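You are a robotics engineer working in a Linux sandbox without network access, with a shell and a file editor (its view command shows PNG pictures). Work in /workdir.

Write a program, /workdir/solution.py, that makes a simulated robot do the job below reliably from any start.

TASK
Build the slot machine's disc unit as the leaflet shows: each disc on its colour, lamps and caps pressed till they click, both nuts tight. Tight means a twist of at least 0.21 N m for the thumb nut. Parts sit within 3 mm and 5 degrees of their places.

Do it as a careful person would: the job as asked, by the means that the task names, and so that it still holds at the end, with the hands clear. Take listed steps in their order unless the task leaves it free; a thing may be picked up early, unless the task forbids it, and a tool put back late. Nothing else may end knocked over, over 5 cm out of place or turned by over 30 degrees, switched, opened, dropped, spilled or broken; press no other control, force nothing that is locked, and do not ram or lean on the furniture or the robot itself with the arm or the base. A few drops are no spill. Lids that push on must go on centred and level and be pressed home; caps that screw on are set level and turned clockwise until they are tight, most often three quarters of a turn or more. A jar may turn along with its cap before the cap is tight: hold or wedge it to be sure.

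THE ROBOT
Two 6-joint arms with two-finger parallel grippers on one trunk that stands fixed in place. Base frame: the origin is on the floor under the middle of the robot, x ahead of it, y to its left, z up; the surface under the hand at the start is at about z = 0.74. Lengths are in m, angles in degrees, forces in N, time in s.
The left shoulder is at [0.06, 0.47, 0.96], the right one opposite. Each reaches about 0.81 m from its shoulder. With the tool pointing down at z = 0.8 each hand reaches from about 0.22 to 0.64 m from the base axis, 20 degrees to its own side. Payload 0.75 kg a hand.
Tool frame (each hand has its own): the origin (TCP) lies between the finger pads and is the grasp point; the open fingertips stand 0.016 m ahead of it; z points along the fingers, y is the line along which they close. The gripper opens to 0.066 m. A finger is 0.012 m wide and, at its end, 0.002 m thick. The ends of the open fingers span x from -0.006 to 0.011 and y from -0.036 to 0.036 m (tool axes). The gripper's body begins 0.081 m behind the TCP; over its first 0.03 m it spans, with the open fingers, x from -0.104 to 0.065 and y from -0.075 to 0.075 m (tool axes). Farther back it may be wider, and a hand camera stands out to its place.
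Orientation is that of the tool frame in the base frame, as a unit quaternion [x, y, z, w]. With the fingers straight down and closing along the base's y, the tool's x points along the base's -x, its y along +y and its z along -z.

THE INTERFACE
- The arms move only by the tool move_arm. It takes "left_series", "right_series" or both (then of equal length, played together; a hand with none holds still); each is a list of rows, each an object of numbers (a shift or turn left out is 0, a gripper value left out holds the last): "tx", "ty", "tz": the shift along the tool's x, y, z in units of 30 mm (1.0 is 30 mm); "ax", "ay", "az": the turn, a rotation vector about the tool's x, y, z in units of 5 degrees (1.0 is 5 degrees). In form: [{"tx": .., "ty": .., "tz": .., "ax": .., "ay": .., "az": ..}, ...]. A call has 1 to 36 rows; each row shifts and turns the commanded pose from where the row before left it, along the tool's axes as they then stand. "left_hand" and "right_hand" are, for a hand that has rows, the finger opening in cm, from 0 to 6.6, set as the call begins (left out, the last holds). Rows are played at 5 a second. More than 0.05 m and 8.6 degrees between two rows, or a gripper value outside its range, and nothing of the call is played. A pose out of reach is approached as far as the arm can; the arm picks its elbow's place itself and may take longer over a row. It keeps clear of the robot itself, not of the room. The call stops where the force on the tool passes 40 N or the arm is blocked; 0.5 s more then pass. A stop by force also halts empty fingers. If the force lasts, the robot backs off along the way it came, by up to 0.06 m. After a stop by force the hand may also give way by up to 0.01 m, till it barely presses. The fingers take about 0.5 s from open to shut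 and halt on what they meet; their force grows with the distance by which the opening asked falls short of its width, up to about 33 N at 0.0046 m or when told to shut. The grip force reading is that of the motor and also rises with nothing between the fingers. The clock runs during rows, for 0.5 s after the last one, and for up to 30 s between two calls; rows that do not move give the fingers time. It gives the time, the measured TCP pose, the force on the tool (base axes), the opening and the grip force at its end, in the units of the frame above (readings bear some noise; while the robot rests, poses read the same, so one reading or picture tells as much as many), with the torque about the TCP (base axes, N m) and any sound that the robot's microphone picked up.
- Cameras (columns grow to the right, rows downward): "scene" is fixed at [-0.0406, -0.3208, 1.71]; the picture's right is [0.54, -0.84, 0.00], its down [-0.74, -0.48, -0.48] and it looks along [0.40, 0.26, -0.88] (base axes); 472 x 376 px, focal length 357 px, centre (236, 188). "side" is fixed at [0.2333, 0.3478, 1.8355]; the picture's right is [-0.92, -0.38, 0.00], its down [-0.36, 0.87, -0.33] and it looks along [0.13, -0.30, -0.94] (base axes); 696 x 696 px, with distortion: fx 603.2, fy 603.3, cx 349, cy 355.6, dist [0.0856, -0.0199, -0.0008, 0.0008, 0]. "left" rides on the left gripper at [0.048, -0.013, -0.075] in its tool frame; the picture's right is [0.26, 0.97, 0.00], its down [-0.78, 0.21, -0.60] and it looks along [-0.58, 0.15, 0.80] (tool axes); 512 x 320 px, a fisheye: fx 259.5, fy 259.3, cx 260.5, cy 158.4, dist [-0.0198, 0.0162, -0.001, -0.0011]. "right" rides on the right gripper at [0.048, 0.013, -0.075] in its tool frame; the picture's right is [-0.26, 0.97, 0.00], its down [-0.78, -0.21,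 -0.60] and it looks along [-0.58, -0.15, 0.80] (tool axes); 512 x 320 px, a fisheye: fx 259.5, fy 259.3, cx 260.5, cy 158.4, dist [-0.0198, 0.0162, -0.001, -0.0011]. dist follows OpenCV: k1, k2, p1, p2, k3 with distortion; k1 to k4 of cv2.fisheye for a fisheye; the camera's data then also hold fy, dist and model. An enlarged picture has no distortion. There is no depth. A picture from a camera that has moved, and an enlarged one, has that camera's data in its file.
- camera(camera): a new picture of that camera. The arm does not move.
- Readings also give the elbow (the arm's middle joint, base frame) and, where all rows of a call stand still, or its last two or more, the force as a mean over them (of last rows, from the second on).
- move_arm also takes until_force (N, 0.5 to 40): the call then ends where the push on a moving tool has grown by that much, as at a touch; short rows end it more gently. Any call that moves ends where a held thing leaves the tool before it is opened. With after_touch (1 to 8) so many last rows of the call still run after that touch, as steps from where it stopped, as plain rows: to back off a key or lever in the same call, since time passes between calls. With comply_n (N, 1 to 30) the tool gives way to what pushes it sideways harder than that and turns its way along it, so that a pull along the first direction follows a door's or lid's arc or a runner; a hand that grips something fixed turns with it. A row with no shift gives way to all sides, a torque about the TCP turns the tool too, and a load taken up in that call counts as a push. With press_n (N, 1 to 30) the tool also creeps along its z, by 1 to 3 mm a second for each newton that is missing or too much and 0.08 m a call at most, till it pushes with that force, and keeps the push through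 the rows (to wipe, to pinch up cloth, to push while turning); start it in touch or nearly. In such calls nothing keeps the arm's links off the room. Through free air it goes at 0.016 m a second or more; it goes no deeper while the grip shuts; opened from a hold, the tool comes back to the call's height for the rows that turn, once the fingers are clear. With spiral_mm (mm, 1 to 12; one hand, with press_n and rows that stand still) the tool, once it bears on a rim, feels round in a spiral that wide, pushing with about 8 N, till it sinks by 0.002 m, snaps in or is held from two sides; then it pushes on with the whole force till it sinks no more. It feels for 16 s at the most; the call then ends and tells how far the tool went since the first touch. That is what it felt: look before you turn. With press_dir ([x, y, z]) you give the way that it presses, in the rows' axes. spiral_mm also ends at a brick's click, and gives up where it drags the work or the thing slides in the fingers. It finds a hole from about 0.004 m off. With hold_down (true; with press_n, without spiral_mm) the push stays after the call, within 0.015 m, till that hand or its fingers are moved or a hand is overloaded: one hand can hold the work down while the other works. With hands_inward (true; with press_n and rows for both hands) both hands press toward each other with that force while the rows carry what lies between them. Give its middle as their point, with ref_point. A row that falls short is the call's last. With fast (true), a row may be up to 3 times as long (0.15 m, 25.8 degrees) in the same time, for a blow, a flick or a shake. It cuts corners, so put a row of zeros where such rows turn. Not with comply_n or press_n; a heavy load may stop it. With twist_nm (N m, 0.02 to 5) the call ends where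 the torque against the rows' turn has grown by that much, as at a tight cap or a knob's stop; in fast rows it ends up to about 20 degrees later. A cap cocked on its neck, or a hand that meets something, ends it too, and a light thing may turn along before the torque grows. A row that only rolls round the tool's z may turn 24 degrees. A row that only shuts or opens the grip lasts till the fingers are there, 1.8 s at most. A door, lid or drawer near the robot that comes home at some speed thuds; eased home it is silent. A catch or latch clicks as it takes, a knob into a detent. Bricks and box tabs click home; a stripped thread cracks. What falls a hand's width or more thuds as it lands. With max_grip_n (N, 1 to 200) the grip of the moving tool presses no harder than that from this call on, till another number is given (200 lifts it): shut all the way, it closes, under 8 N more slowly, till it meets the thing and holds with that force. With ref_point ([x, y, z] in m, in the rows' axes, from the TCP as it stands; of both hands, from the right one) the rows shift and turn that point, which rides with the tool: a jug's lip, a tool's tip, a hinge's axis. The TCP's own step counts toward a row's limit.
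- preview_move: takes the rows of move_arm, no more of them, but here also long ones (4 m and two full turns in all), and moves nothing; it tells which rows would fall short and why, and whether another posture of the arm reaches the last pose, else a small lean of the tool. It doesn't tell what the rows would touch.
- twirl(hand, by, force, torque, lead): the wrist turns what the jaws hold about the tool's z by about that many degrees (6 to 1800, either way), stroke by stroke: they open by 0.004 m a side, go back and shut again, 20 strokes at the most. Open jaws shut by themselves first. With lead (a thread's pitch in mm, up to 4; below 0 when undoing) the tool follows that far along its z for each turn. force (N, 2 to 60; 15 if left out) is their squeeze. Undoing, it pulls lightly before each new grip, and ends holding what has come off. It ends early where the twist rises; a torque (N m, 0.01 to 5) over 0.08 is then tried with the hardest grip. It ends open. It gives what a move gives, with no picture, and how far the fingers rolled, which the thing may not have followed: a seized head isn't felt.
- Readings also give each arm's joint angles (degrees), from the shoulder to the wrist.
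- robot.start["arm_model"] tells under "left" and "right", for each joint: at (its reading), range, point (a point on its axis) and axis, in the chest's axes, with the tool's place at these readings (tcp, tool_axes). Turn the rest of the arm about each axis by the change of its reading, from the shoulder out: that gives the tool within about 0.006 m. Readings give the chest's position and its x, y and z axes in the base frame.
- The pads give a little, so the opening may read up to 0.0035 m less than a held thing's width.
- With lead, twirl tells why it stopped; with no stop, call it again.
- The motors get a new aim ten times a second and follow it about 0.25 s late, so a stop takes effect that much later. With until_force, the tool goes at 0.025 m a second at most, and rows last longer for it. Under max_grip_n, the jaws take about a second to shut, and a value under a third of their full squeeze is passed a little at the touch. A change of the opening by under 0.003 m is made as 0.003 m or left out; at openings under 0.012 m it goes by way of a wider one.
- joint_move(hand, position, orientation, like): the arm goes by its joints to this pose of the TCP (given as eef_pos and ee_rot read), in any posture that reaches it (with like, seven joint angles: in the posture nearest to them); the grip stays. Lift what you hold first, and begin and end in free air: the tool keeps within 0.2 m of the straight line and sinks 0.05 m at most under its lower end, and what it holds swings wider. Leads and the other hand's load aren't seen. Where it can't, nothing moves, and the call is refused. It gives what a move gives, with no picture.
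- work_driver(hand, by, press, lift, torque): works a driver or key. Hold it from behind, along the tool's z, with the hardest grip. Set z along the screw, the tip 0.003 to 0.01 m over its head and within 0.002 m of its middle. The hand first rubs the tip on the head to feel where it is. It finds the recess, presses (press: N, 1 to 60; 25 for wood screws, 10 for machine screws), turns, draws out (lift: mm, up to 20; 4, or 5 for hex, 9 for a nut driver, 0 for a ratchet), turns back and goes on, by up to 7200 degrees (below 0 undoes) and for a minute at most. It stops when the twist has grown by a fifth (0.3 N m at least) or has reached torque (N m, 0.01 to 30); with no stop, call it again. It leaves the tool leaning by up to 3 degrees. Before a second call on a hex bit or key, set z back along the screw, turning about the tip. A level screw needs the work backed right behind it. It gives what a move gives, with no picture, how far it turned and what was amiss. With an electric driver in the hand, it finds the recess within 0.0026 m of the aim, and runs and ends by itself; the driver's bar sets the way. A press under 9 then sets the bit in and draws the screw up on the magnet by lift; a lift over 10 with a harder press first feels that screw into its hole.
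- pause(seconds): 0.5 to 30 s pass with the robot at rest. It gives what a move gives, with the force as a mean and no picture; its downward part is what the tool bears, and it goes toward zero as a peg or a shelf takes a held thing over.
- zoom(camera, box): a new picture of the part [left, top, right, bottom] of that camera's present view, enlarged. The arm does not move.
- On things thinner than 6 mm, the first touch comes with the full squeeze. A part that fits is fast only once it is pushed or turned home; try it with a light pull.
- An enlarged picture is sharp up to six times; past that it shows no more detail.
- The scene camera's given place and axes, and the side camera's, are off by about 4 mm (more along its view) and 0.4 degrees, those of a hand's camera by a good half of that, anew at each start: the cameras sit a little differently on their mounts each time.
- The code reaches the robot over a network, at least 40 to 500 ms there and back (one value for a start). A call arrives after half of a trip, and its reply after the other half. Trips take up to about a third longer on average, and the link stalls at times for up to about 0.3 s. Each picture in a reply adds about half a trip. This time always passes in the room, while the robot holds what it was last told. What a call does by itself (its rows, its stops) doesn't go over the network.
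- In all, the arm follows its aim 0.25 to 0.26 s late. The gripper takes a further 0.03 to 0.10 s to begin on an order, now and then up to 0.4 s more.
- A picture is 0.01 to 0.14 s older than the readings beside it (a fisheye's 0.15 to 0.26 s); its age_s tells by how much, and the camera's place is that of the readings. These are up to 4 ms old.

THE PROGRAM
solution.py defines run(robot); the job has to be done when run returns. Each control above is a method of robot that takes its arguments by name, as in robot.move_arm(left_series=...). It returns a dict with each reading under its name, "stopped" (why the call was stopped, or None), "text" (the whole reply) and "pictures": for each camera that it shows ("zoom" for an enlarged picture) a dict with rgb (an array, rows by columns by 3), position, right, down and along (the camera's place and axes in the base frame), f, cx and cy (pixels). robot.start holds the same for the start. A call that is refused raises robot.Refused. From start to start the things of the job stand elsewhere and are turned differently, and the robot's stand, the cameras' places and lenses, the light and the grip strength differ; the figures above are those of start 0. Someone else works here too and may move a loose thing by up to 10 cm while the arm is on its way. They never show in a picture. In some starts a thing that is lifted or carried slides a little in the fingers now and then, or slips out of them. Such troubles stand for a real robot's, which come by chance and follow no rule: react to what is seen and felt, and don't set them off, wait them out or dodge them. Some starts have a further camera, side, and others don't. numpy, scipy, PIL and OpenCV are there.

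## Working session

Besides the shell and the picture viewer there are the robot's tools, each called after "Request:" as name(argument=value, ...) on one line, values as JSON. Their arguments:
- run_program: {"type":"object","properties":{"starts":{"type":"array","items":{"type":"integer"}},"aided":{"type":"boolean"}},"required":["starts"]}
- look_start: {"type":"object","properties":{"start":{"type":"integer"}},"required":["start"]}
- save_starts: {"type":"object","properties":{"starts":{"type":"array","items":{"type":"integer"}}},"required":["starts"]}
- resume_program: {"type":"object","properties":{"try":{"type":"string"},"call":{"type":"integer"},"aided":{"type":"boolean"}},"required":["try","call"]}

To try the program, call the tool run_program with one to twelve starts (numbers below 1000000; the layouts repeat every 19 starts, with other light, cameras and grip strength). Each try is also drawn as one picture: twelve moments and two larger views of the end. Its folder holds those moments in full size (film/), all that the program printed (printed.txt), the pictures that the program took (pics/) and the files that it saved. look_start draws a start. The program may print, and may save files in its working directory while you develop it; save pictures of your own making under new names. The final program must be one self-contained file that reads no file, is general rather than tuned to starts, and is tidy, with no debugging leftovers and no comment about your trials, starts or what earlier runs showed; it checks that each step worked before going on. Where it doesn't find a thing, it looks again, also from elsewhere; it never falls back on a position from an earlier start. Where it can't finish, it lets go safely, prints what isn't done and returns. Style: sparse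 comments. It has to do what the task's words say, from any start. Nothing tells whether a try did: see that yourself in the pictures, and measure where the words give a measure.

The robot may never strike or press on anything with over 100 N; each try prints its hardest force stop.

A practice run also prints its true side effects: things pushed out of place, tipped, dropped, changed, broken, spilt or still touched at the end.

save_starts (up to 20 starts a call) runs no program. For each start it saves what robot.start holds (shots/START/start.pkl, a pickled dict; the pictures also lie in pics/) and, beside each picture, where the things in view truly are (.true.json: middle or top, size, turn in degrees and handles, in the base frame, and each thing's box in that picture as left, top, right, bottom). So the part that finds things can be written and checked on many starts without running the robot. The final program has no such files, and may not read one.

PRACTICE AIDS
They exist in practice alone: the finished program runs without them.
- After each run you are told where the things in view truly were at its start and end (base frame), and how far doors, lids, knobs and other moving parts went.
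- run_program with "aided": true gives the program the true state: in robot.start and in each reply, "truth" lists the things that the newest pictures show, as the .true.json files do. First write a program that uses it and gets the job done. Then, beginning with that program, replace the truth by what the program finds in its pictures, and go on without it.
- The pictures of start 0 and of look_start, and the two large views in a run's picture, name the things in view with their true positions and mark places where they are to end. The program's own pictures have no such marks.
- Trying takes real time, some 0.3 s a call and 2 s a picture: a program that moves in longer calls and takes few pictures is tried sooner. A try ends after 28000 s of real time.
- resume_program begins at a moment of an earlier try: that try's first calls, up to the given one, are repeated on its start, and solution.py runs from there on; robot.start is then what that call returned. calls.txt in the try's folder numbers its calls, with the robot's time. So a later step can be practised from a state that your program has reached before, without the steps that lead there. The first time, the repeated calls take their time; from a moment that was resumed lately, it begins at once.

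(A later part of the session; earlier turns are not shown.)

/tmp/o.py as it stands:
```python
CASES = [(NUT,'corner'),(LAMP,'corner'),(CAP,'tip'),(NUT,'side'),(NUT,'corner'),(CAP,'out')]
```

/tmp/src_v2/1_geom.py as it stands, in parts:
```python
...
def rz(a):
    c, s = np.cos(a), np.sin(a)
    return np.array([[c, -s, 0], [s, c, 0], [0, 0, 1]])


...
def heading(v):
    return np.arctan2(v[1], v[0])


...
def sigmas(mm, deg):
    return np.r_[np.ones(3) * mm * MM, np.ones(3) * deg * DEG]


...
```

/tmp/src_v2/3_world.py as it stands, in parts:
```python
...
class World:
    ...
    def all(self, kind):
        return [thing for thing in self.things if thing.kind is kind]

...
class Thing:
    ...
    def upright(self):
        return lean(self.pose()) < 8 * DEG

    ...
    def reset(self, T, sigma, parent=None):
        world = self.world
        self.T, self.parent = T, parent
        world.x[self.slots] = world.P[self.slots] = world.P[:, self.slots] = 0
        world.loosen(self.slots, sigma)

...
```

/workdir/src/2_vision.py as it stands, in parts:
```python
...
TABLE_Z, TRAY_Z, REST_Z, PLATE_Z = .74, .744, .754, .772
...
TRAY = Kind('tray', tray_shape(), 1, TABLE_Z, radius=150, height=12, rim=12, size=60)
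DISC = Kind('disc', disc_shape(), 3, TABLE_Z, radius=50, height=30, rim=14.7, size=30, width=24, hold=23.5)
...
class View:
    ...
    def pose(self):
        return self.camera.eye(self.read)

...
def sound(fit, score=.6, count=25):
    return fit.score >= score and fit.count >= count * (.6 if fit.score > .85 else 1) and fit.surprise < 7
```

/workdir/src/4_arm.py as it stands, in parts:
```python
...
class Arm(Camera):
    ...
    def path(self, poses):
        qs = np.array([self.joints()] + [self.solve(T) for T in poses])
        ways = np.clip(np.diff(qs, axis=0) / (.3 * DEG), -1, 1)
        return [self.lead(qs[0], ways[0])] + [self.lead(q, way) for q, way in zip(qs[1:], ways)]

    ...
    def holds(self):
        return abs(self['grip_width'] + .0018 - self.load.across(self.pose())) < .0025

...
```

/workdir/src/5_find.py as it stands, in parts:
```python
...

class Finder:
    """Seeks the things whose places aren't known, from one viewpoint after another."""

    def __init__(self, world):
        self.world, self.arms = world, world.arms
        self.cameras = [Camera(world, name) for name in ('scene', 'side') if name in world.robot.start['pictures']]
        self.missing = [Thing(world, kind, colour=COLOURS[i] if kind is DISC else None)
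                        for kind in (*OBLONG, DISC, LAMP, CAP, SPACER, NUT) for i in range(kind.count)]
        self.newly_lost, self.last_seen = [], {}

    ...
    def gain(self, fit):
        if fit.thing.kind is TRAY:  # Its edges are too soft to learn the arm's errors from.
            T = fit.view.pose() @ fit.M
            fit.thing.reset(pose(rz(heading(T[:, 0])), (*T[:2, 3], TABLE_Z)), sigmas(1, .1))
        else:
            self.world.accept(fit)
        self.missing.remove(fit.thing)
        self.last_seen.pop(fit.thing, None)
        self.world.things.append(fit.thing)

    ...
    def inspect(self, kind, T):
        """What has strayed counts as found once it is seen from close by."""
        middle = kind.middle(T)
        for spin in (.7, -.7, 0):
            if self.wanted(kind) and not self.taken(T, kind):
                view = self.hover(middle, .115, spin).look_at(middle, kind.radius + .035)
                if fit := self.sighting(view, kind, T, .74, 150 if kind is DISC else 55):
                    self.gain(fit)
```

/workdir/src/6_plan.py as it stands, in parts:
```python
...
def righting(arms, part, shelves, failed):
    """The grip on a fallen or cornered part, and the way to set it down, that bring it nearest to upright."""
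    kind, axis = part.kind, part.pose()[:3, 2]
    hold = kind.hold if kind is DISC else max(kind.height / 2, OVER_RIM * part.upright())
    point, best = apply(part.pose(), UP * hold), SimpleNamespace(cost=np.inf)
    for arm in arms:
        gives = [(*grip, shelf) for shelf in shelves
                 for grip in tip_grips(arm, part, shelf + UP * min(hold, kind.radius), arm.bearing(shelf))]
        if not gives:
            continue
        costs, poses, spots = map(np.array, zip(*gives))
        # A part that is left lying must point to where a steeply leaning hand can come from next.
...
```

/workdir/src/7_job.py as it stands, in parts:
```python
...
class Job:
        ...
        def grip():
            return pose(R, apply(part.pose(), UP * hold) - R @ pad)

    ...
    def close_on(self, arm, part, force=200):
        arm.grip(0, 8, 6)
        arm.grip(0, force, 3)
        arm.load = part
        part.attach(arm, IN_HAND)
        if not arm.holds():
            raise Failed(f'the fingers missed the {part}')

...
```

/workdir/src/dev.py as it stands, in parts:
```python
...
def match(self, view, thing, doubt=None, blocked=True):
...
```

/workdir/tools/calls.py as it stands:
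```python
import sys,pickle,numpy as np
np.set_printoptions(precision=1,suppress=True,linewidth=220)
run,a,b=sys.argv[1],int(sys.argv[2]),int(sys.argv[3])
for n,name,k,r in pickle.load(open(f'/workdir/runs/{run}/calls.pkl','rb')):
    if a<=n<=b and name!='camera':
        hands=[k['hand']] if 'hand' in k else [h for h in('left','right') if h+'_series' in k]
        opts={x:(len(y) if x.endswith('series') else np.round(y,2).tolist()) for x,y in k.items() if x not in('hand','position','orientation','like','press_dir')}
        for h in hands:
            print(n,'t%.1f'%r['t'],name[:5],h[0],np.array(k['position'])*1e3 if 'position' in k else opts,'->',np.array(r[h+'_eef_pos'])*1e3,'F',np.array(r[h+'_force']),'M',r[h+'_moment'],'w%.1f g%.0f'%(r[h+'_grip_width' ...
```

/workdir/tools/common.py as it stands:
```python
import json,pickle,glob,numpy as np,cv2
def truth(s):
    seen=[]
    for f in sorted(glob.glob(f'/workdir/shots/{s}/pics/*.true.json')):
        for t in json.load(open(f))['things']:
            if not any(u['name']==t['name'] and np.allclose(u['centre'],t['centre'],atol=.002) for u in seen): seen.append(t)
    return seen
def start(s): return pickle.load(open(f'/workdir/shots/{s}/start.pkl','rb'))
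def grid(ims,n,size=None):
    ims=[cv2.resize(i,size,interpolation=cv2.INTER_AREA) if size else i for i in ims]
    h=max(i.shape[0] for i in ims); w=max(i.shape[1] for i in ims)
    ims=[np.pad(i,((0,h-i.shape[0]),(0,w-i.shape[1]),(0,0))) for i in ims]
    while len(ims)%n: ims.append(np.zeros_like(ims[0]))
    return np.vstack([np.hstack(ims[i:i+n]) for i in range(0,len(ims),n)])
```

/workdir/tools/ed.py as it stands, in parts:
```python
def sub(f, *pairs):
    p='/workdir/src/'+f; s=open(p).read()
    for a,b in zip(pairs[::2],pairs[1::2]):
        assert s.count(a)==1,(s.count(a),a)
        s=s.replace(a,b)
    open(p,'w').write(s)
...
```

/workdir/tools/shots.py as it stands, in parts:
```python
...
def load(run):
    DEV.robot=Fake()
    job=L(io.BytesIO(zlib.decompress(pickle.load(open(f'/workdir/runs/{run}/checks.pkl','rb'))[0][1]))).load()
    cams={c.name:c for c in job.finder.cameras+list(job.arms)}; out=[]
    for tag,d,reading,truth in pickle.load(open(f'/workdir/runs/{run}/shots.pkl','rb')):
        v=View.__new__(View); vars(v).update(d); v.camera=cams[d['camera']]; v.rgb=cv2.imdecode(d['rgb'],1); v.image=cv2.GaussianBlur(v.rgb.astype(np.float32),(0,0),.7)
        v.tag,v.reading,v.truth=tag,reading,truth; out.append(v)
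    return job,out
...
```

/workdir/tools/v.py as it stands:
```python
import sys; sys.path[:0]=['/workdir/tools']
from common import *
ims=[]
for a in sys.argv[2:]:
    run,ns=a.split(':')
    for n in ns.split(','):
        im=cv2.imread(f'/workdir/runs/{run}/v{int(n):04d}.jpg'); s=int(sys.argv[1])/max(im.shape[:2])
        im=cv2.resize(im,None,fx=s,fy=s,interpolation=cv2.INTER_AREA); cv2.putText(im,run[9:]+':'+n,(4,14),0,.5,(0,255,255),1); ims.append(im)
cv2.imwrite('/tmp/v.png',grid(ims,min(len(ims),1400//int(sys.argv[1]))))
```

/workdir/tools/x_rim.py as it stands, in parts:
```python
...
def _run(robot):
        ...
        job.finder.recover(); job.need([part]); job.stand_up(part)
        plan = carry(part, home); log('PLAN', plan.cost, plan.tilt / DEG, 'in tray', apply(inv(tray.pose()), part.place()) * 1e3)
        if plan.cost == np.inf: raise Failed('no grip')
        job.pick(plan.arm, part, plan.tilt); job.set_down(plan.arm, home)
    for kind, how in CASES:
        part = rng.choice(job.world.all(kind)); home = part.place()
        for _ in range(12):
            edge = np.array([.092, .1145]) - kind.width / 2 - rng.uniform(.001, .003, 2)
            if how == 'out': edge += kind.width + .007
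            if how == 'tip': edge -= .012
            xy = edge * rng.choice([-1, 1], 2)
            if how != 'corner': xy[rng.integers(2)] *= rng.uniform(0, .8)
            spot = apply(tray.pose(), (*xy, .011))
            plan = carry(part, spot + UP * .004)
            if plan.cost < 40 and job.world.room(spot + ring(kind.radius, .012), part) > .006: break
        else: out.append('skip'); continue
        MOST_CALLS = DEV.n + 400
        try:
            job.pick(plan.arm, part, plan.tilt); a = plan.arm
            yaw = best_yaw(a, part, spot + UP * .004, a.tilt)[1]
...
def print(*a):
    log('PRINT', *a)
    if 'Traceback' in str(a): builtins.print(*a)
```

Request:
run_program(starts=[1035,1027,1026,1004,1008,1023], aided=true)

```text
start 1035: the program ran to its end; ended at 683 s after 511 calls; force stops 0; side effects: none; picture: runs/046_start1035/film.png
truly, at the start (base frame, m): disc chassis middle [0.474, 0.023, 0.781], turned -98.0 degrees; fruit disc middle [0.3, 0.458, 0.755], turned 107.0 degrees; fruit disc middle [0.374, 0.312, 0.755], turned 93.0 degrees; fruit disc middle [0.615, 0.343, 0.755], turned -134.0 degrees; window bar middle [0.298, 0.037, 0.757], turned -96.0 degrees; spacer middle [0.441, -0.28, 0.758], turned -93.0 degrees; spacer middle [0.435, -0.384, 0.758], turned -93.0 degrees; lamp middle [0.541, -0.286, 0.753], turned -93.0 degrees; hub cap middle [0.491, -0.283, 0.752], turned -93.0 degrees; lamp middle [0.538, -0.338, 0.753], turned -93.0 degrees; hub cap middle [0.488, -0.335, 0.752], turned -93.0 degrees; lamp middle [0.535, -0.39, 0.753], turned -93.0 degrees; hub cap middle [0.485, -0.387, 0.752], turned -93.0 degrees; thumb nut middle [0.391, -0.278, 0.751], turned -93.0 degrees; thumb nut middle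 [0.385, -0.381, 0.751], turned -93.0 degrees; wooden rest middle [0.298, 0.037, 0.747], turned -96.0 degrees
truly, at the end (base frame, m): disc chassis middle [0.474, 0.023, 0.781], turned -98.0 degrees; fruit disc middle [0.3, 0.458, 0.755], turned 107.0 degrees; fruit disc middle [0.374, 0.312, 0.755], turned 93.0 degrees; fruit disc middle [0.615, 0.343, 0.755], turned -134.0 degrees; window bar middle [0.298, 0.039, 0.757], turned -96.0 degrees; spacer middle [0.441, -0.281, 0.758], turned -94.0 degrees; spacer middle [0.435, -0.384, 0.758], turned -93.0 degrees; lamp middle [0.541, -0.287, 0.753], turned -93.0 degrees; hub cap middle [0.49, -0.284, 0.752], turned 147.0 degrees; lamp middle [0.538, -0.339, 0.753], turned -93.0 degrees; hub cap middle [0.488, -0.336, 0.752], turned -93.0 degrees; lamp middle [0.536, -0.391, 0.753], turned -118.0 degrees; hub cap middle [0.485, -0.388, 0.752], turned -92.0 degrees; thumb nut middle [0.393, -0.276, 0.751], turned 16.0 degrees; thumb nut middle [0.385, -0.382, 0.751], turned -66.0 degrees; parts tray middle [0.463, -0.334, 0.746], turned -94.0 degrees
nut/corner:ok48 lamp/corner:ok86 cap/tip:ok29 nut/side:ok45 nut/corner:ok48 cap/out:ok84

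start 1027: the program ran to its end; ended at 783 s after 525 calls; force stops 0; side effects: none; picture: runs/046_start1027/film.png
truly, at the start (base frame, m): disc chassis middle [0.459, 0.101, 0.781], turned -85.0 degrees; fruit disc middle [0.387, 0.534, 0.755], turned -45.0 degrees; fruit disc middle [0.452, 0.385, 0.755], turned -171.0 degrees; fruit disc middle [0.669, 0.403, 0.755], turned 39.0 degrees; window bar middle [0.295, 0.173, 0.757], turned -77.0 degrees; spacer middle [0.515, -0.178, 0.758], turned -95.0 degrees; spacer middle [0.506, -0.281, 0.758], turned -95.0 degrees; lamp middle [0.614, -0.186, 0.753], turned -95.0 degrees; hub cap middle [0.564, -0.182, 0.752], turned -95.0 degrees; lamp middle [0.61, -0.237, 0.753], turned -95.0 degrees; hub cap middle [0.56, -0.234, 0.752], turned -95.0 degrees; lamp middle [0.606, -0.289, 0.753], turned -95.0 degrees; hub cap middle [0.556, -0.285, 0.752], turned -95.0 degrees; thumb nut middle [0.465, -0.174, 0.751], turned -95.0 degrees; thumb nut middle [0.456, -0.278, 0.751], turned -95.0 degrees; wooden rest middle [0.295, 0.173, 0.747], turned -77.0 degrees
truly, at the end (base frame, m): disc chassis middle [0.459, 0.101, 0.781], turned -85.0 degrees; fruit disc middle [0.387, 0.534, 0.755], turned -45.0 degrees; fruit disc middle [0.452, 0.385, 0.755], turned -171.0 degrees; fruit disc middle [0.669, 0.403, 0.755], turned 39.0 degrees; window bar middle [0.293, 0.172, 0.757], turned -78.0 degrees; spacer middle [0.518, -0.176, 0.758], turned -92.0 degrees; spacer middle [0.507, -0.279, 0.758], turned -94.0 degrees; lamp middle [0.613, -0.182, 0.753], turned -94.0 degrees; hub cap middle [0.563, -0.182, 0.752], turned -176.0 degrees; lamp middle [0.61, -0.234, 0.753], turned -94.0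 degrees; hub cap middle [0.56, -0.231, 0.752], turned -94.0 degrees; lamp middle [0.606, -0.286, 0.753], turned 177.0 degrees; hub cap middle [0.557, -0.283, 0.752], turned -94.0 degrees; thumb nut middle [0.473, -0.225, 0.751], turned -139.0 degrees; thumb nut middle [0.458, -0.275, 0.751], turned -138.0 degrees; wooden rest middle [0.295, 0.173, 0.747], turned -77.0 degrees
nut/corner:the nut is not where it was lamp/corner:ok52 cap/tip:ok85 nut/side:ok25 nut/corner:ok49 cap/out:ok140

start 1026: the program ran to its end; ended at 608 s after 453 calls; force stops 0; side effects: none; picture: runs/046_start1026/film.png
truly, at the start (base frame, m): disc chassis middle [0.503, -0.001, 0.781], turned 83.0 degrees; fruit disc middle [0.73, 0.376, 0.755], turned 157.0 degrees; fruit disc middle [0.429, 0.376, 0.755], turned 133.0 degrees; fruit disc middle [0.568, 0.274, 0.755], turned 166.0 degrees; window bar middle [0.34, 0.092, 0.757], turned -107.0 degrees; spacer middle [0.324, -0.281, 0.758], turned -114.0 degrees; spacer middle [0.282, -0.376, 0.758], turned -114.0 degrees; lamp middle [0.416, -0.322, 0.753], turned -114.0 degrees; hub cap middle [0.37, -0.301, 0.752], turned -114.0 degrees; lamp middle [0.395, -0.369, 0.753], turned -114.0 degrees; hub cap middle [0.349, -0.349, 0.752], turned -114.0 degrees; lamp middle [0.374, -0.417, 0.753], turned -114.0 degrees; hub cap middle [0.328, -0.397, 0.752], turned -114.0 degrees; thumb nut middle [0.279, -0.261, 0.751], turned -114.0 degrees; thumb nut middle [0.237, -0.356, 0.751], turned -114.0 degrees; wooden rest middle [0.34, 0.092, 0.747], turned -107.0 degrees
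truly, at the end (base frame, m): disc chassis middle [0.503, -0.001, 0.781], turned 83.0 degrees; fruit disc middle [0.73, 0.376, 0.755], turned 157.0 degrees; fruit disc middle [0.429, 0.376, 0.755], turned 133.0 degrees; fruit disc middle [0.568, 0.274, 0.755], turned 166.0 degrees; window bar middle [0.34, 0.093, 0.757], turned -107.0 degrees; spacer middle [0.324, -0.281, 0.758], turned -114.0 degrees; spacer middle [0.282, -0.376, 0.758], turned -114.0 degrees; lamp middle [0.415, -0.322, 0.753], turned -109.0 degrees; hub cap middle [0.37, -0.302, 0.752], turned -158.0 degrees; lamp middle [0.392, -0.327, 0.753], turned -114.0 degrees; hub cap middle [0.349, -0.349, 0.752], turned -114.0 degrees; lamp middle [0.373, -0.417, 0.753], turned -114.0 degrees; hub cap middle [0.327, -0.396, 0.752], turned -80.0 degrees; thumb nut middle [0.278, -0.263, 0.751], turned 153.0 degrees; thumb nut middle [0.237, -0.355, 0.751], turned -103.0 degrees; parts tray middle [0.326, -0.339, 0.746], turned -114.0 degrees
nut/corner:ok45 lamp/corner:ok48 cap/tip:ok88 nut/side:ok28 nut/corner:ok45 cap/out:ok29

start 1004: the program ran to its end; ended at 712 s after 472 calls; force stops 0; side effects: none; picture: runs/046_start1004/film.png
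truly, at the start (base frame, m): disc chassis middle [0.465, 0.082, 0.781], turned -90.0 degrees; fruit disc middle [0.346, 0.513, 0.755], turned -114.0 degrees; fruit disc middle [0.383, 0.371, 0.755], turned -37.0 degrees; fruit disc middle [0.602, 0.443, 0.755], turned 76.0 degrees; window bar middle [0.315, 0.078, 0.757], turned -92.0 degrees; spacer middle [0.41, -0.214, 0.758], turned -109.0 degrees; spacer middle [0.377, -0.313, 0.758], turned -109.0 degrees; lamp middle [0.505, -0.246, 0.753], turned -109.0 degrees; hub cap middle [0.457, -0.23, 0.752], turned -109.0 degrees; lamp middle [0.488, -0.295, 0.753], turned -109.0 degrees; hub cap middle [0.441, -0.28, 0.752], turned -109.0 degrees; lamp middle [0.472, -0.345, 0.753], turned -109.0 degrees; hub cap middle [0.424, -0.329, 0.752], turned -109.0 degrees; thumb nut middle [0.363, -0.198, 0.751], turned -109.0 degrees; thumb nut middle [0.33, -0.297, 0.751], turned -109.0 degrees; parts tray middle [0.417, -0.272, 0.746], turned -109.0 degrees
truly, at the end (base frame, m): disc chassis middle [0.465, 0.082, 0.781], turned -90.0 degrees; fruit disc middle [0.346, 0.513, 0.755], turned -114.0 degrees; fruit disc middle [0.383, 0.371, 0.755], turned -37.0 degrees; fruit disc middle [0.602, 0.443, 0.755], turned 76.0 degrees; window bar middle [0.314, 0.08, 0.757], turned -92.0 degrees; spacer middle [0.411, -0.214, 0.758], turned -109.0 degrees; spacer middle [0.378, -0.313, 0.758], turned -109.0 degrees; lamp middle [0.505, -0.246, 0.753], turned -108.0 degrees; hub cap middle [0.458, -0.231, 0.752], turned 37.0 degrees; lamp middle [0.488, -0.296, 0.753], turned 61.0 degrees; hub cap middle [0.441, -0.279, 0.752], turned -109.0 degrees; lamp middle [0.472, -0.345, 0.753], turned -109.0 degrees; hub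 cap middle [0.377, -0.266, 0.752], turned -104.0 degrees; thumb nut middle [0.363, -0.2, 0.751], turned 51.0 degrees; thumb nut middle [0.33, -0.298, 0.751], turned -135.0 degrees; parts tray middle [0.418, -0.271, 0.746], turned -109.0 degrees
nut/corner:ok45 lamp/corner:ok75 cap/tip:ok90 nut/side:ok45 nut/corner:ok45 cap/out:the cap is not where it was

start 1008: the program ran to its end; ended at 292 s after 175 calls; force stops 0; side effects: none; picture: runs/046_start1008/film.png
truly, at the start (base frame, m): disc chassis middle [0.459, 0.101, 0.781], turned -85.0 degrees; fruit disc middle [0.387, 0.534, 0.755], turned -45.0 degrees; fruit disc middle [0.452, 0.385, 0.755], turned -171.0 degrees; fruit disc middle [0.669, 0.403, 0.755], turned 39.0 degrees; window bar middle [0.295, 0.173, 0.757], turned -77.0 degrees; spacer middle [0.515, -0.178, 0.758], turned -95.0 degrees; spacer middle [0.506, -0.281, 0.758], turned -95.0 degrees; lamp middle [0.614, -0.186, 0.753], turned -95.0 degrees; hub cap middle [0.564, -0.182, 0.752], turned -95.0 degrees; lamp middle [0.61, -0.237, 0.753], turned -95.0 degrees; hub cap middle [0.56, -0.234, 0.752], turned -95.0 degrees; lamp middle [0.606, -0.289, 0.753], turned -95.0 degrees; hub cap middle [0.556, -0.285, 0.752], turned -95.0 degrees; thumb nut middle [0.465, -0.174, 0.751], turned -95.0 degrees; thumb nut middle [0.456, -0.278, 0.751], turned -95.0 degrees; wooden rest middle [0.295, 0.173, 0.747], turned -77.0 degrees
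truly, at the end (base frame, m): disc chassis middle [0.459, 0.101, 0.781], turned -85.0 degrees; fruit disc middle [0.387, 0.534, 0.755], turned -45.0 degrees; fruit disc middle [0.452, 0.385, 0.755], turned -171.0 degrees; fruit disc middle [0.669, 0.403, 0.755], turned 39.0 degrees; window bar middle [0.295, 0.173, 0.757], turned -77.0 degrees; spacer middle [0.49, -0.161, 0.758], turned -85.0 degrees; spacer middle [0.5, -0.265, 0.758], turned -86.0 degrees; lamp middle [0.573, -0.132, 0.753], turned -79.0 degrees; hub cap middle [0.524, -0.144, 0.752], turned -80.0 degrees; lamp middle [0.583, -0.186, 0.753], turned -82.0 degrees; hub cap middle [0.545, -0.209, 0.752], turned -86.0 degrees; lamp middle [0.596, -0.248, 0.753], turned -84.0 degrees; hub cap middle [0.55, -0.261, 0.752], turned -86.0 degrees; thumb nut middle [0.464, -0.176, 0.751], turned -39.0 degrees; thumb nut middle [0.422, -0.296, 0.753], turned -104.0 degrees; wooden rest middle [0.295, 0.173, 0.747], turned -77.0 degrees
nut/corner:FAIL26 lamp/corner:the lamp is not where it was cap/tip:the cap is not where it was nut/side:ok38 skip cap/out:the cap is not where it was

start 1023: the program ran to its end; ended at 500 s after 257 calls; force stops 0; side effects: none; picture: runs/046_start1023/film.png
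truly, at the start (base frame, m): disc chassis middle [0.465, 0.082, 0.781], turned -90.0 degrees; fruit disc middle [0.346, 0.513, 0.755], turned -114.0 degrees; fruit disc middle [0.383, 0.371, 0.755], turned -37.0 degrees; fruit disc middle [0.602, 0.443, 0.755], turned 76.0 degrees; window bar middle [0.315, 0.078, 0.757], turned -92.0 degrees; spacer middle [0.41, -0.214, 0.758], turned -109.0 degrees; spacer middle [0.377, -0.313, 0.758], turned -109.0 degrees; lamp middle [0.505, -0.246, 0.753], turned -109.0 degrees; hub cap middle [0.457, -0.23, 0.752], turned -109.0 degrees; lamp middle [0.488, -0.295, 0.753], turned -109.0 degrees; hub cap middle [0.441, -0.28, 0.752], turned -109.0 degrees; lamp middle [0.472, -0.345, 0.753], turned -109.0 degrees; hub cap middle [0.424, -0.329, 0.752], turned -109.0 degrees; thumb nut middle [0.363, -0.198, 0.751], turned -109.0 degrees; thumb nut middle [0.33, -0.297, 0.751], turned -109.0 degrees; wooden rest middle [0.315, 0.078, 0.747], turned -92.0 degrees
truly, at the end (base frame, m): disc chassis middle [0.465, 0.082, 0.781], turned -90.0 degrees; fruit disc middle [0.346, 0.513, 0.755], turned -114.0 degrees; fruit disc middle [0.383, 0.371, 0.755], turned -37.0 degrees; fruit disc middle [0.602, 0.443, 0.755], turned 76.0 degrees; window bar middle [0.315, 0.078, 0.757], turned -92.0 degrees; spacer middle [0.41, -0.214, 0.758], turned -109.0 degrees; spacer middle [0.377, -0.313, 0.758], turned -109.0 degrees; lamp middle [0.505, -0.246, 0.753], turned -109.0 degrees; hub cap middle [0.457, -0.232, 0.752], turned -174.0 degrees; lamp middle [0.486, -0.295, 0.753], turned 132.0 degrees; hub cap middle [0.442, -0.278, 0.752], turned -111.0 degrees; lamp middle [0.472, -0.345, 0.753], turned -109.0 degrees; hub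 cap middle [0.425, -0.329, 0.752], turned -109.0 degrees; thumb nut middle [0.301, -0.316, 0.753], turned -112.0 degrees; thumb nut middle [0.33, -0.297, 0.751], turned -109.0 degrees; parts tray middle [0.418, -0.271, 0.746], turned -109.0 degrees
nut/corner:FAIL6 lamp/corner:ok28 cap/tip:ok59 skip skip cap/out:ok30
```

```bash
cd /workdir; for d in runs/046_*; do echo == $d $(grep -E "TRAY" $d/log.txt | cut -c1-50); grep -E "fit tray" $d/log.txt | cut -c1-120; done; for s in 1008 1023; do echo == $s; awk '/TRAY/{p=1} /CASE/{c++} p&&c<2' runs/046_start$s/log.txt | cut -c1-170 | head -56; done
```

```text
== runs/046_start1004 #60 t80 TRAY [ 419.2 -274.2 740. ] 71.9281735672
#59 t80   fit tray 0.95 n233 s3.3 [-0.4  0.7 -1.4  0.5  0.2 -0.1] err [ 2.2 -2.2 -1.4] z 0.746 tilt 0.5/0
== runs/046_start1008 #66 t72 TRAY [ 531. -229.9 740. ] 85.0877057063
#47 t59   fit tray 0.94 n190 s3.7 [-1.8  8.8  1.2  0.3  0.5  1.1] 
== runs/046_start1023 #60 t96 TRAY [ 419.4 -274.6 740. ] 71.6816347184
#60 t96   fit tray 0.92 n234 s4.5 [-0.7  0.4  1.1 -0.6  0.4 -0.3] err [ 2.4 -2.5  1.1] z 0.746 tilt 0.7/0
== runs/046_start1026 #59 t68 TRAY [ 326. -338.5 740. ] 65.9378047269
#31 t43   fit tray 0.95 n241 s1.7 [ 1.   1.6 -2.4 -0.   0.1 -0.1] err [-0.   0.5 -2.4] z 0.746 tilt 0.1/0
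== runs/046_start1027 #61 t70 TRAY [ 531.7 -226.8 740. ] 85.5766149596
#47 t57   fit tray 0.83 n177 s2.5 [-1.7  8.2  1.3  0.2  0.3  1.6] 
== runs/046_start1035 #55 t65 TRAY [ 455.5 -332.5 740. ] 86.4250510870
#33 t42   fit tray 0.95 n176 s2.4 [ 4.5  0.7 -2.7  0.4 -0.1 -1.6] err [-7.5  1.5 -2.7] z 0.746 tilt 0.4/0
== 1008
#66 t72  TRAY [ 531.  -229.9  740. ] 85.08770570637844
#66 t72  >pick right nut 0
#66 t72   >grasp right nut T [ 0.5  0.  11.5] 0.009 0.018
#68 t78    fit nut 1.00 n138 s1.1 [-0.5  0.6  1.5 -0.   0.  -0. ] err [5.9 2.5 1.1] z 0.751 tilt 0.0/0
#71 t81    approach 1 True [-0.2 -0.8  0.1]
#73 t82    fit nut 0.99 n136 s0.9 [ 0.1  0.4  0.2 -0.  -0.   0. ] err [6.3 2.6 1.2] z 0.751 tilt 0.0/0
#73 t82    >close_on right nut
#75 t86    <close_on  r w26.9 g26 F[ 0.7 -0.7 -0.3] Mz0.04 h-27.2
#76 t88   <grasp  r w26.9 g26 F[ 0.4 -0.7 -4.1] Mz0.05 h-4.1
#76 t88  <pick  r w26.9 g26 F[ 0.4 -0.7 -4.1] Mz0.05 h-4.1
#78 t90  fit nut 0.93 n116 s0.9 [-0.2 -0.8  0.2  0.2  0.3 -0. ] err [5.5 2.2 1.4] z 0.780 tilt 0.4/0
#81 t93  approach 1 True [-0.2  0.   1.8]
#81 t93  >let_go right
#83 t95  <let_go  
#84 t97  CASE nut corner [-76.2  98. ]
#90 t106  fit nut 0.87 n144 s0.0 [-0.1  0.   0.1 -0.1  0.  -0. ] err [5.4 2.9 4. ] z 0.755 tilt 40.3/39
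#92 t111  fit nut 0.85 n142 s0.0 [ 0. -0. -0.  0. -0. -0.] err [5.2 1.9 3.2] z 0.755 tilt 40.2/39
#92 t111  RIGHT nut [ 424.5 -298.3  752.6] cost 9 right tilts 0 -35 y0 -> 5 [ 462.3 -275.4  744.9] err [5.2 1.9 3.2] z 0.755 tilt 40.2/39
#92 t111  >grasp right nut T [ 3.5  0.  13.5] 0.0075 0.011
#94 t123   fit nut 0.86 n126 s2.1 [ 1.8  0.3 -1.  -0.1  0.2  0. ] err [5.9 2.2 1.3] z 0.755 tilt 40.4/39
#97 t126   approach 1 True [ 0.5  0.2 -1.7]
#99 t127   fit nut 0.88 n126 s2.0 [ 0.1  0.  -0.9 -0.  -0.1  0. ] err [5.1 2.  0.9] z 0.755 tilt 40.2/39
#99 t127   >close_on right nut
#101 t135  PRINT Trouble: the fingers missed the nut
#101 t135  >let_go right
#103 t138  <let_go  
#107 t147  fit nut 0.91 n138 s0.1 [ 0.  -0.2  0.3 -0.2  0.  -0. ] err [4.7 2.  2.2] z 0.753 tilt 12.7/11
#109 t152  fit nut 0.92 n126 s0.0 [ 0.  0. -0. -0. -0. -0.] err [ 4.5  1.7 -0. ] z 0.753 tilt 11.5/11
#109 t152  PRINT Trouble: there is no grip on the nut
#110 t159  PRINT Trouble: there is no grip on the nut
#110 t159  PRINT Trouble: there is no grip on the nut
#110 t159  PRINT Trouble: there is no grip on the nut
#110 t159  PRINT Trouble: there is no grip on the nut
#110 t159  PRINT Trouble: there is no grip on the nut
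#110 t159  PRINT Trouble: there is no grip on the nut
#110 t159  PRINT Trouble: there is no grip on the nut
#110 t159  PRINT Trouble: there is no grip on the nut
#110 t159  >pick right lamp 0.262
#110 t159   >grasp right lamp T [ 3.5  0.  11.5] 0.011 0.018
#112 t181    fit lamp 0.09 n16 s1.1 [-2.3  0.   1.6  0.1 -0.  -0. ] err [ 12.7 -39.9   1.8] z 0.753 tilt 0.1/0
#112 t181    fit lamp 0.21 n31 s3.9 [17.4  1.5  2.  -0.1 -0.  -0. ] err [ 32.4 -38.4   2.3] z 0.753 tilt 0.1/0
#113 t185  >pick right cap 0.262
#113 t185   >grasp right cap T [ 3.5  0.  11.5] 0.0095 0.018
#115 t190    fit cap 0.04 n6 s4.8 [ 9.8 -1.8 -3.1  0.1 -0.1 -0.2] err [35.2 25.8 -4.2] z 0.752 tilt 0.1/0
#115 t190    fit cap 0.37 n51 s3.9 [21.4 -0.7 -2.  -0.1 -0.   0. ] err [46.8 26.9 -3.1] z 0.752 tilt 0.1/0
#116 t195  >pick right nut 0
#116 t195   >grasp right nut T [ 0.5  0.  11.5] 0.009 0.018
#118 t200    fit nut 0.08 n11 s0.3 [ 0.4 -0.3 -0.3 -0.  -0.  -0. ] err [29.5 -8.7 -0.5] z 0.751 tilt 0.0/0
#118 t200    fit nut 1.00 n138 s5.0 [-23.9   9.8   1.   -0.    0.    0.1] err [5.2 1.4 0.9] z 0.751 tilt 0.0/0
#121 t203    approach 1 True [ 0.  -0.7 -0.2]
#123 t204    fit nut 0.99 n136 s0.7 [ 0.1  0.   0.3 -0.  -0.  -0. ] err [5.6 1.7 1.2] z 0.751 tilt 0.0/0
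#123 t204    >close_on right nut
#125 t209    <close_on  r w26.9 g26 F[0.1 0.7 0. ] Mz-0.03 h-27.1
#126 t210   <grasp  r w26.9 g26 F[-0.2  0.4 -4.2] Mz-0.03 h-3.8
#126 t210  <pick  r w26.9 g26 F[-0.2  0.4 -4.2] Mz-0.03 h-3.8
#128 t212  fit nut 0.83 n106 s1.2 [ 1.1  0.1  0.4  0.2 -0.  -0. ] err [5.5 1.5 1.3] z 0.780 tilt 0.1/0
== 1023
#60 t96  TRAY [ 419.4 -274.6  740. ] 71.6816347184838
#60 t96  >pick right nut -0.0873
#60 t96   >grasp right nut T [ 3.5  0.  11.5] 0.009 0.018
#62 t104    fit nut 1.00 n138 s1.5 [-2.   0.1  0.7  0.   0.   0.1] err [ 1.6 -0.9  0.7] z 0.751 tilt 0.1/0
#65 t108    approach 1 True [-0.5 -0.  -0.7]
#67 t109    fit nut 0.99 n136 s0.4 [ 0.2  0.1 -0.1 -0.   0.  -0. ] err [ 2.1 -0.4  0.5] z 0.751 tilt 0.0/0
#67 t109    >close_on right nut
#69 t115    <close_on  r w27.0 g31 F[-1.1 -2.1 -0.9] Mz0.01 h-28.0
#70 t117   <grasp  r w27.0 g31 F[-0.2 -0.7 -4.3] Mz-0.03 h-3.9
#70 t117  <pick  r w27.0 g31 F[-0.2 -0.7 -4.3] Mz-0.03 h-3.9
#72 t120  fit nut 0.90 n121 s0.9 [-0.2 -0.8  0.1 -0.1  0.1 -0. ] err [ 1.7 -0.3 -0.5] z 0.785 tilt 0.3/0
#75 t124  approach 1 True [0.2 0.3 0.1]
#75 t124  >let_go right
#77 t127  <let_go  
#78 t129  CASE nut corner [-75.1  97.9]
#81 t132  fit nut 0.99 n136 s0.1 [-0.  -0.1  0.2 -0.2 -0.  -0. ] err [ 1.6 -0.5 -1.8] z 0.753 tilt 9.1/9
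#83 t138  fit nut 1.00 n141 s0.2 [-0.   0.2  0.2  0.7 -0.1 -0. ] err [ 1.8 -0.2 -1.2] z 0.753 tilt 8.5/9
#83 t138  PRINT Trouble: there is no grip on the nut
#84 t146  PRINT Trouble: there is no grip on the nut
#84 t146  PRINT Trouble: there is no grip on the nut
#84 t146  PRINT Trouble: there is no grip on the nut
#84 t146  PRINT Trouble: there is no grip on the nut
#84 t146  PRINT Trouble: there is no grip on the nut
#84 t146  PRINT Trouble: there is no grip on the nut
#84 t146  PRINT Trouble: there is no grip on the nut
#84 t146  PRINT Trouble: there is no grip on the nut
#84 t146  PRINT Trouble: there is no grip on the nut
#84 t146  >pick right lamp 0
#84 t146   >grasp right lamp T [ 3.5  0.  11.5] 0.011 0.018
#86 t171    fit lamp 0.93 n167 s2.7 [ 2.4 -2.1  0.4 -0.1  0.   0. ] err [ 1.9 -1.7  0.7] z 0.753 tilt 0.1/0
#89 t176    approach 1 True [-0.2 -0.   0.1]
#91 t177    fit lamp 0.96 n176 s0.7 [ 0.2  0.2 -0.2 -0.   0.  -0. ] err [ 2.5 -0.3 -0.1] z 0.753 tilt 0.1/0
#91 t177    >close_on right lamp
#93 t182    <close_on  r w14.1 g30 F[-0.5  0.   0.4] Mz-0.03 h-27.9
#94 t184   <grasp  r w14.1 g30 F[-0.3  0.5 -4.4] Mz-0.02 h-3.3
#94 t184  <pick  r w14.1 g30 F[-0.3  0.5 -4.4] Mz-0.02 h-3.3
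#96 t188  fit lamp 0.86 n73 s1.2 [ 0.6  1.  -0.2 -0.2  0.1  0. ] err [2.1 1.  0.3] z 0.787 tilt 0.2/0
#99 t192  approach 1 True [-0.  -0.1 -0.2]
#99 t192  >let_go right
#101 t195  <let_go  
```

```bash
cd /workdir && ls runs/046_start1008/v0{08,09,10,11}*.jpg | xargs -n1 basename | tr '\n' ' '; python3 tools/calls.py 046_start1008 93 106 | cut -c1-220; python3 tools/v.py 400 046_start1008:92,94,99,106,107,109 && echo drawn
```

```text
v0086.jpg v0087.jpg v0089.jpg v0090.jpg v0092.jpg v0094.jpg v0099.jpg v0106.jpg v0107.jpg v0109.jpg v0112.jpg v0115.jpg v0118.jpg 93 t122.9 move_ r {'right_series': 35, 'right_hand': 3.9} -> [ 421.  -302.   809.3] F [1.8 0.7 1.8] M [-0.03, 0.06, -0.03] w39.0 g0  
95 t124.1 joint r [ 443. -302.  808.] -> [ 434.6 -302.7  801.9] F [-5.7 -2.8  1.8] M [0.0, 0.07, -0.05] w39.0 g0  
96 t125.0 joint r [ 422.6 -300.6  785.3] -> [ 423.7 -303.6  783.8] F [1.5 0.4 1.5] M [-0.05, 0.06, 0.1] w39.0 g0  
97 t125.9 joint r [ 422.6 -300.5  769.8] -> [ 422.5 -303.3  767.5] F [1.4 0.  2.1] M [-0.08, 0.08, 0.08] w39.0 g0  
98 t126.8 joint r [ 428.3 -300.1  775.7] -> [ 422.5 -303.1  767. ] F [ 0.8 -0.8 -0.5] M [-0.05, 0.05, -0.06] w39.0 g0  
100 t133.7 move_ r {'right_series': 6, 'max_grip_n': 8, 'right_hand': 0} -> [ 422.5 -302.8  767. ] F [-0.1 -0.5  0. ] M [-0.1, 0.05, -0.06] w31.0 g7  
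101 t135.0 move_ r {'right_series': 3, 'max_grip_n': 200, 'right_hand': 0} -> [ 422.7 -302.7  767.3] F [-0.5  1.1 -0.9] M [-0.07, -0.01, 0.1] w29.3 g27  
102 t135.9 joint r [ 428.5 -299.5  775.5] -> [ 422.7 -302.8  767.3] F [-1.  -1.7  0. ] M [-0.06, 0.01, 0.12] w29.3 g28  
103 t137.6 move_ r {'right_series': 4, 'max_grip_n': 200, 'right_hand': 4.0} -> [ 422.9 -302.5  767.3] F [-0.1  0.4 -0.1] M [-0.06, 0.06, 0.0] w40.3 g0  
104 t144.2 move_ r {'right_series': 30} -> [ 329.2 -425.5 1010.3] F [3.4 0.3 0.2] M [-0.02, -0.06, 0.05] w40.3 g0  
105 t146.7 move_ r {'right_series': 9, 'right_hand': 6.6} -> [ 391.4 -321.6  964.2] F [-4.3 -2.2 -2.2] M [-0.04, -0.06, 0.05] w66.0 g0  
drawn
```

View /tmp/v.png

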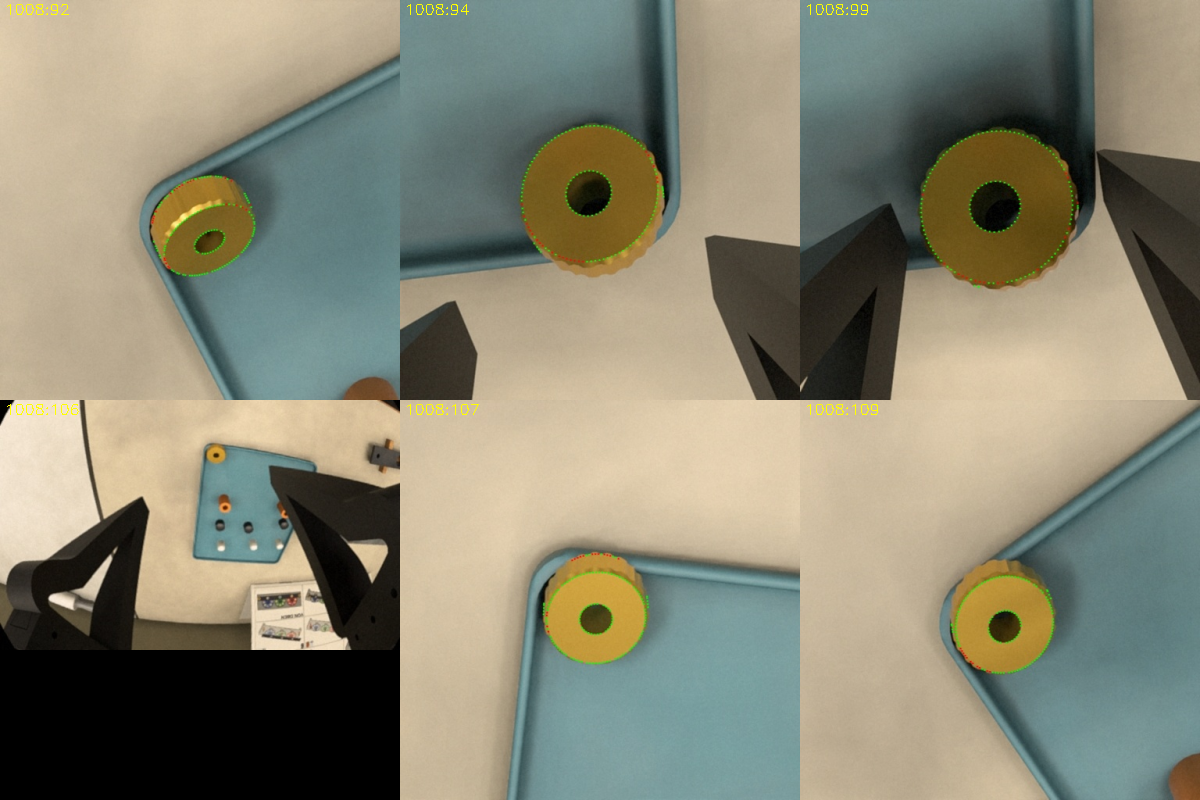

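```bash
cd /workdir && python3 - <<'E'
import glob,pickle,numpy as np
v=[]
for f in glob.glob('runs/03[0139]_*/calls.pkl')+glob.glob('runs/02[47]_*/calls.pkl')+glob.glob('runs/04[56]_*/calls.pkl'):
    c=pickle.load(open(f,'rb'))
    for (n,name,k,r),(n2,_,k2,r2) in zip(c,c[1:]):
        for a in('left','right'):
            if k.get('max_grip_n')==8 and a+'_hand' in k: v.append((r[a+'_grip_width']*1e3,r2[a+'_grip_width']*1e3,r[a+'_grasp_force'],f[5:18],n))
A=np.array([x[:3] for x in v])
for name,lo,hi in(('lamp15',13,14.45),('cap17',15,16.3),('sp18',16.3,17.6),('disc24',21,23.5),('nut28',26,28)):
    m=(A[:,1]>lo)&(A[:,1]<=hi); print(name,m.sum(),np.median(A[m,0]).round(1),np.sort(A[m,0])[-10:].round(1))
print([(round(a,1),round(b,1),g,f,n) for a,b,g,f,n in v if a-b>3 and b>5][:20])
E
```

```text
lamp15 273 14.4 [14.6 14.6 14.6 14.6 14.6 14.6 14.7 14.7 14.7 14.8]
cap17 371 16.4 [16.9 16.9 16.9 17.  17.  17.  17.  17.  17.  17. ]
sp18 123 17.4 [17.8 17.9 17.9 17.9 17.9 17.9 17.9 17.9 17.9 17.9]
disc24 210 22.9 [23.6 23.6 23.6 23.6 23.6 23.6 23.6 23.6 23.7 23.8]
nut28 1147 27.1 [27.7 27.7 27.7 27.8 27.8 27.8 27.8 27.8 27.9 27.9]
[]
```

```bash
cd /workdir && python3 - <<'E'
import sys; sys.path.insert(0,'tools')
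from ed import *
sub('5_find.py','''        if fit.thing.kind is TRAY:  # Its edges are too soft to learn the arm's errors from.
            T = fit.view.pose() @ fit.M
            fit.thing.reset(pose(rz(heading(T[:, 0])), (*T[:2, 3], TABLE_Z)), sigmas(1, .1))
''','''        if fit.thing.kind is TRAY:
            place_tray(fit)
''','''class Finder:
''','''def place_tray(fit):
    """Its edges are too soft to learn the arm's errors from."""
    T = fit.view.pose() @ fit.M
    fit.thing.reset(pose(rz(heading(T[:, 0])), (*T[:2, 3], TABLE_Z)), sigmas((5, 5, 1), (.1, .1, 1.5)))


class Finder:
''','''150 if kind is DISC else 55):
                    self.gain(fit)
''','''150 if kind is DISC else 55):
                    self.gain(fit)
                for tray in self.world.all(TRAY):
                    if sound(fit := self.world.match(view, tray), .6, 50):
                        place_tray(fit)
''')
sub('6_plan.py','''OVER_RIM * part.upright())''','''OVER_RIM * (axis[2] > .7))''')
sub('7_job.py','''        arm.grip(0, force, 3)
        arm.load = part
''','''        arm.load = part
        if arm.holds():
            arm.grip(0, force, 3)
''')
E
sed -i "s/if how == 'out': edge/if how == 'lean': edge += rng.uniform(.002, .008, 2)\n            if how == 'out': edge/; s/if how != 'corner': xy/if how not in ('corner', 'lean'): xy/" tools/x_rim.py
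echo "CASES = [(NUT,'corner'),(NUT,'lean'),(CAP,'lean'),(NUT,'lean'),(LAMP,'lean')]" > /tmp/o.py
./build.sh src/dev.py tools/x_rim.py /tmp/o.py
```

```text
(no output)
```

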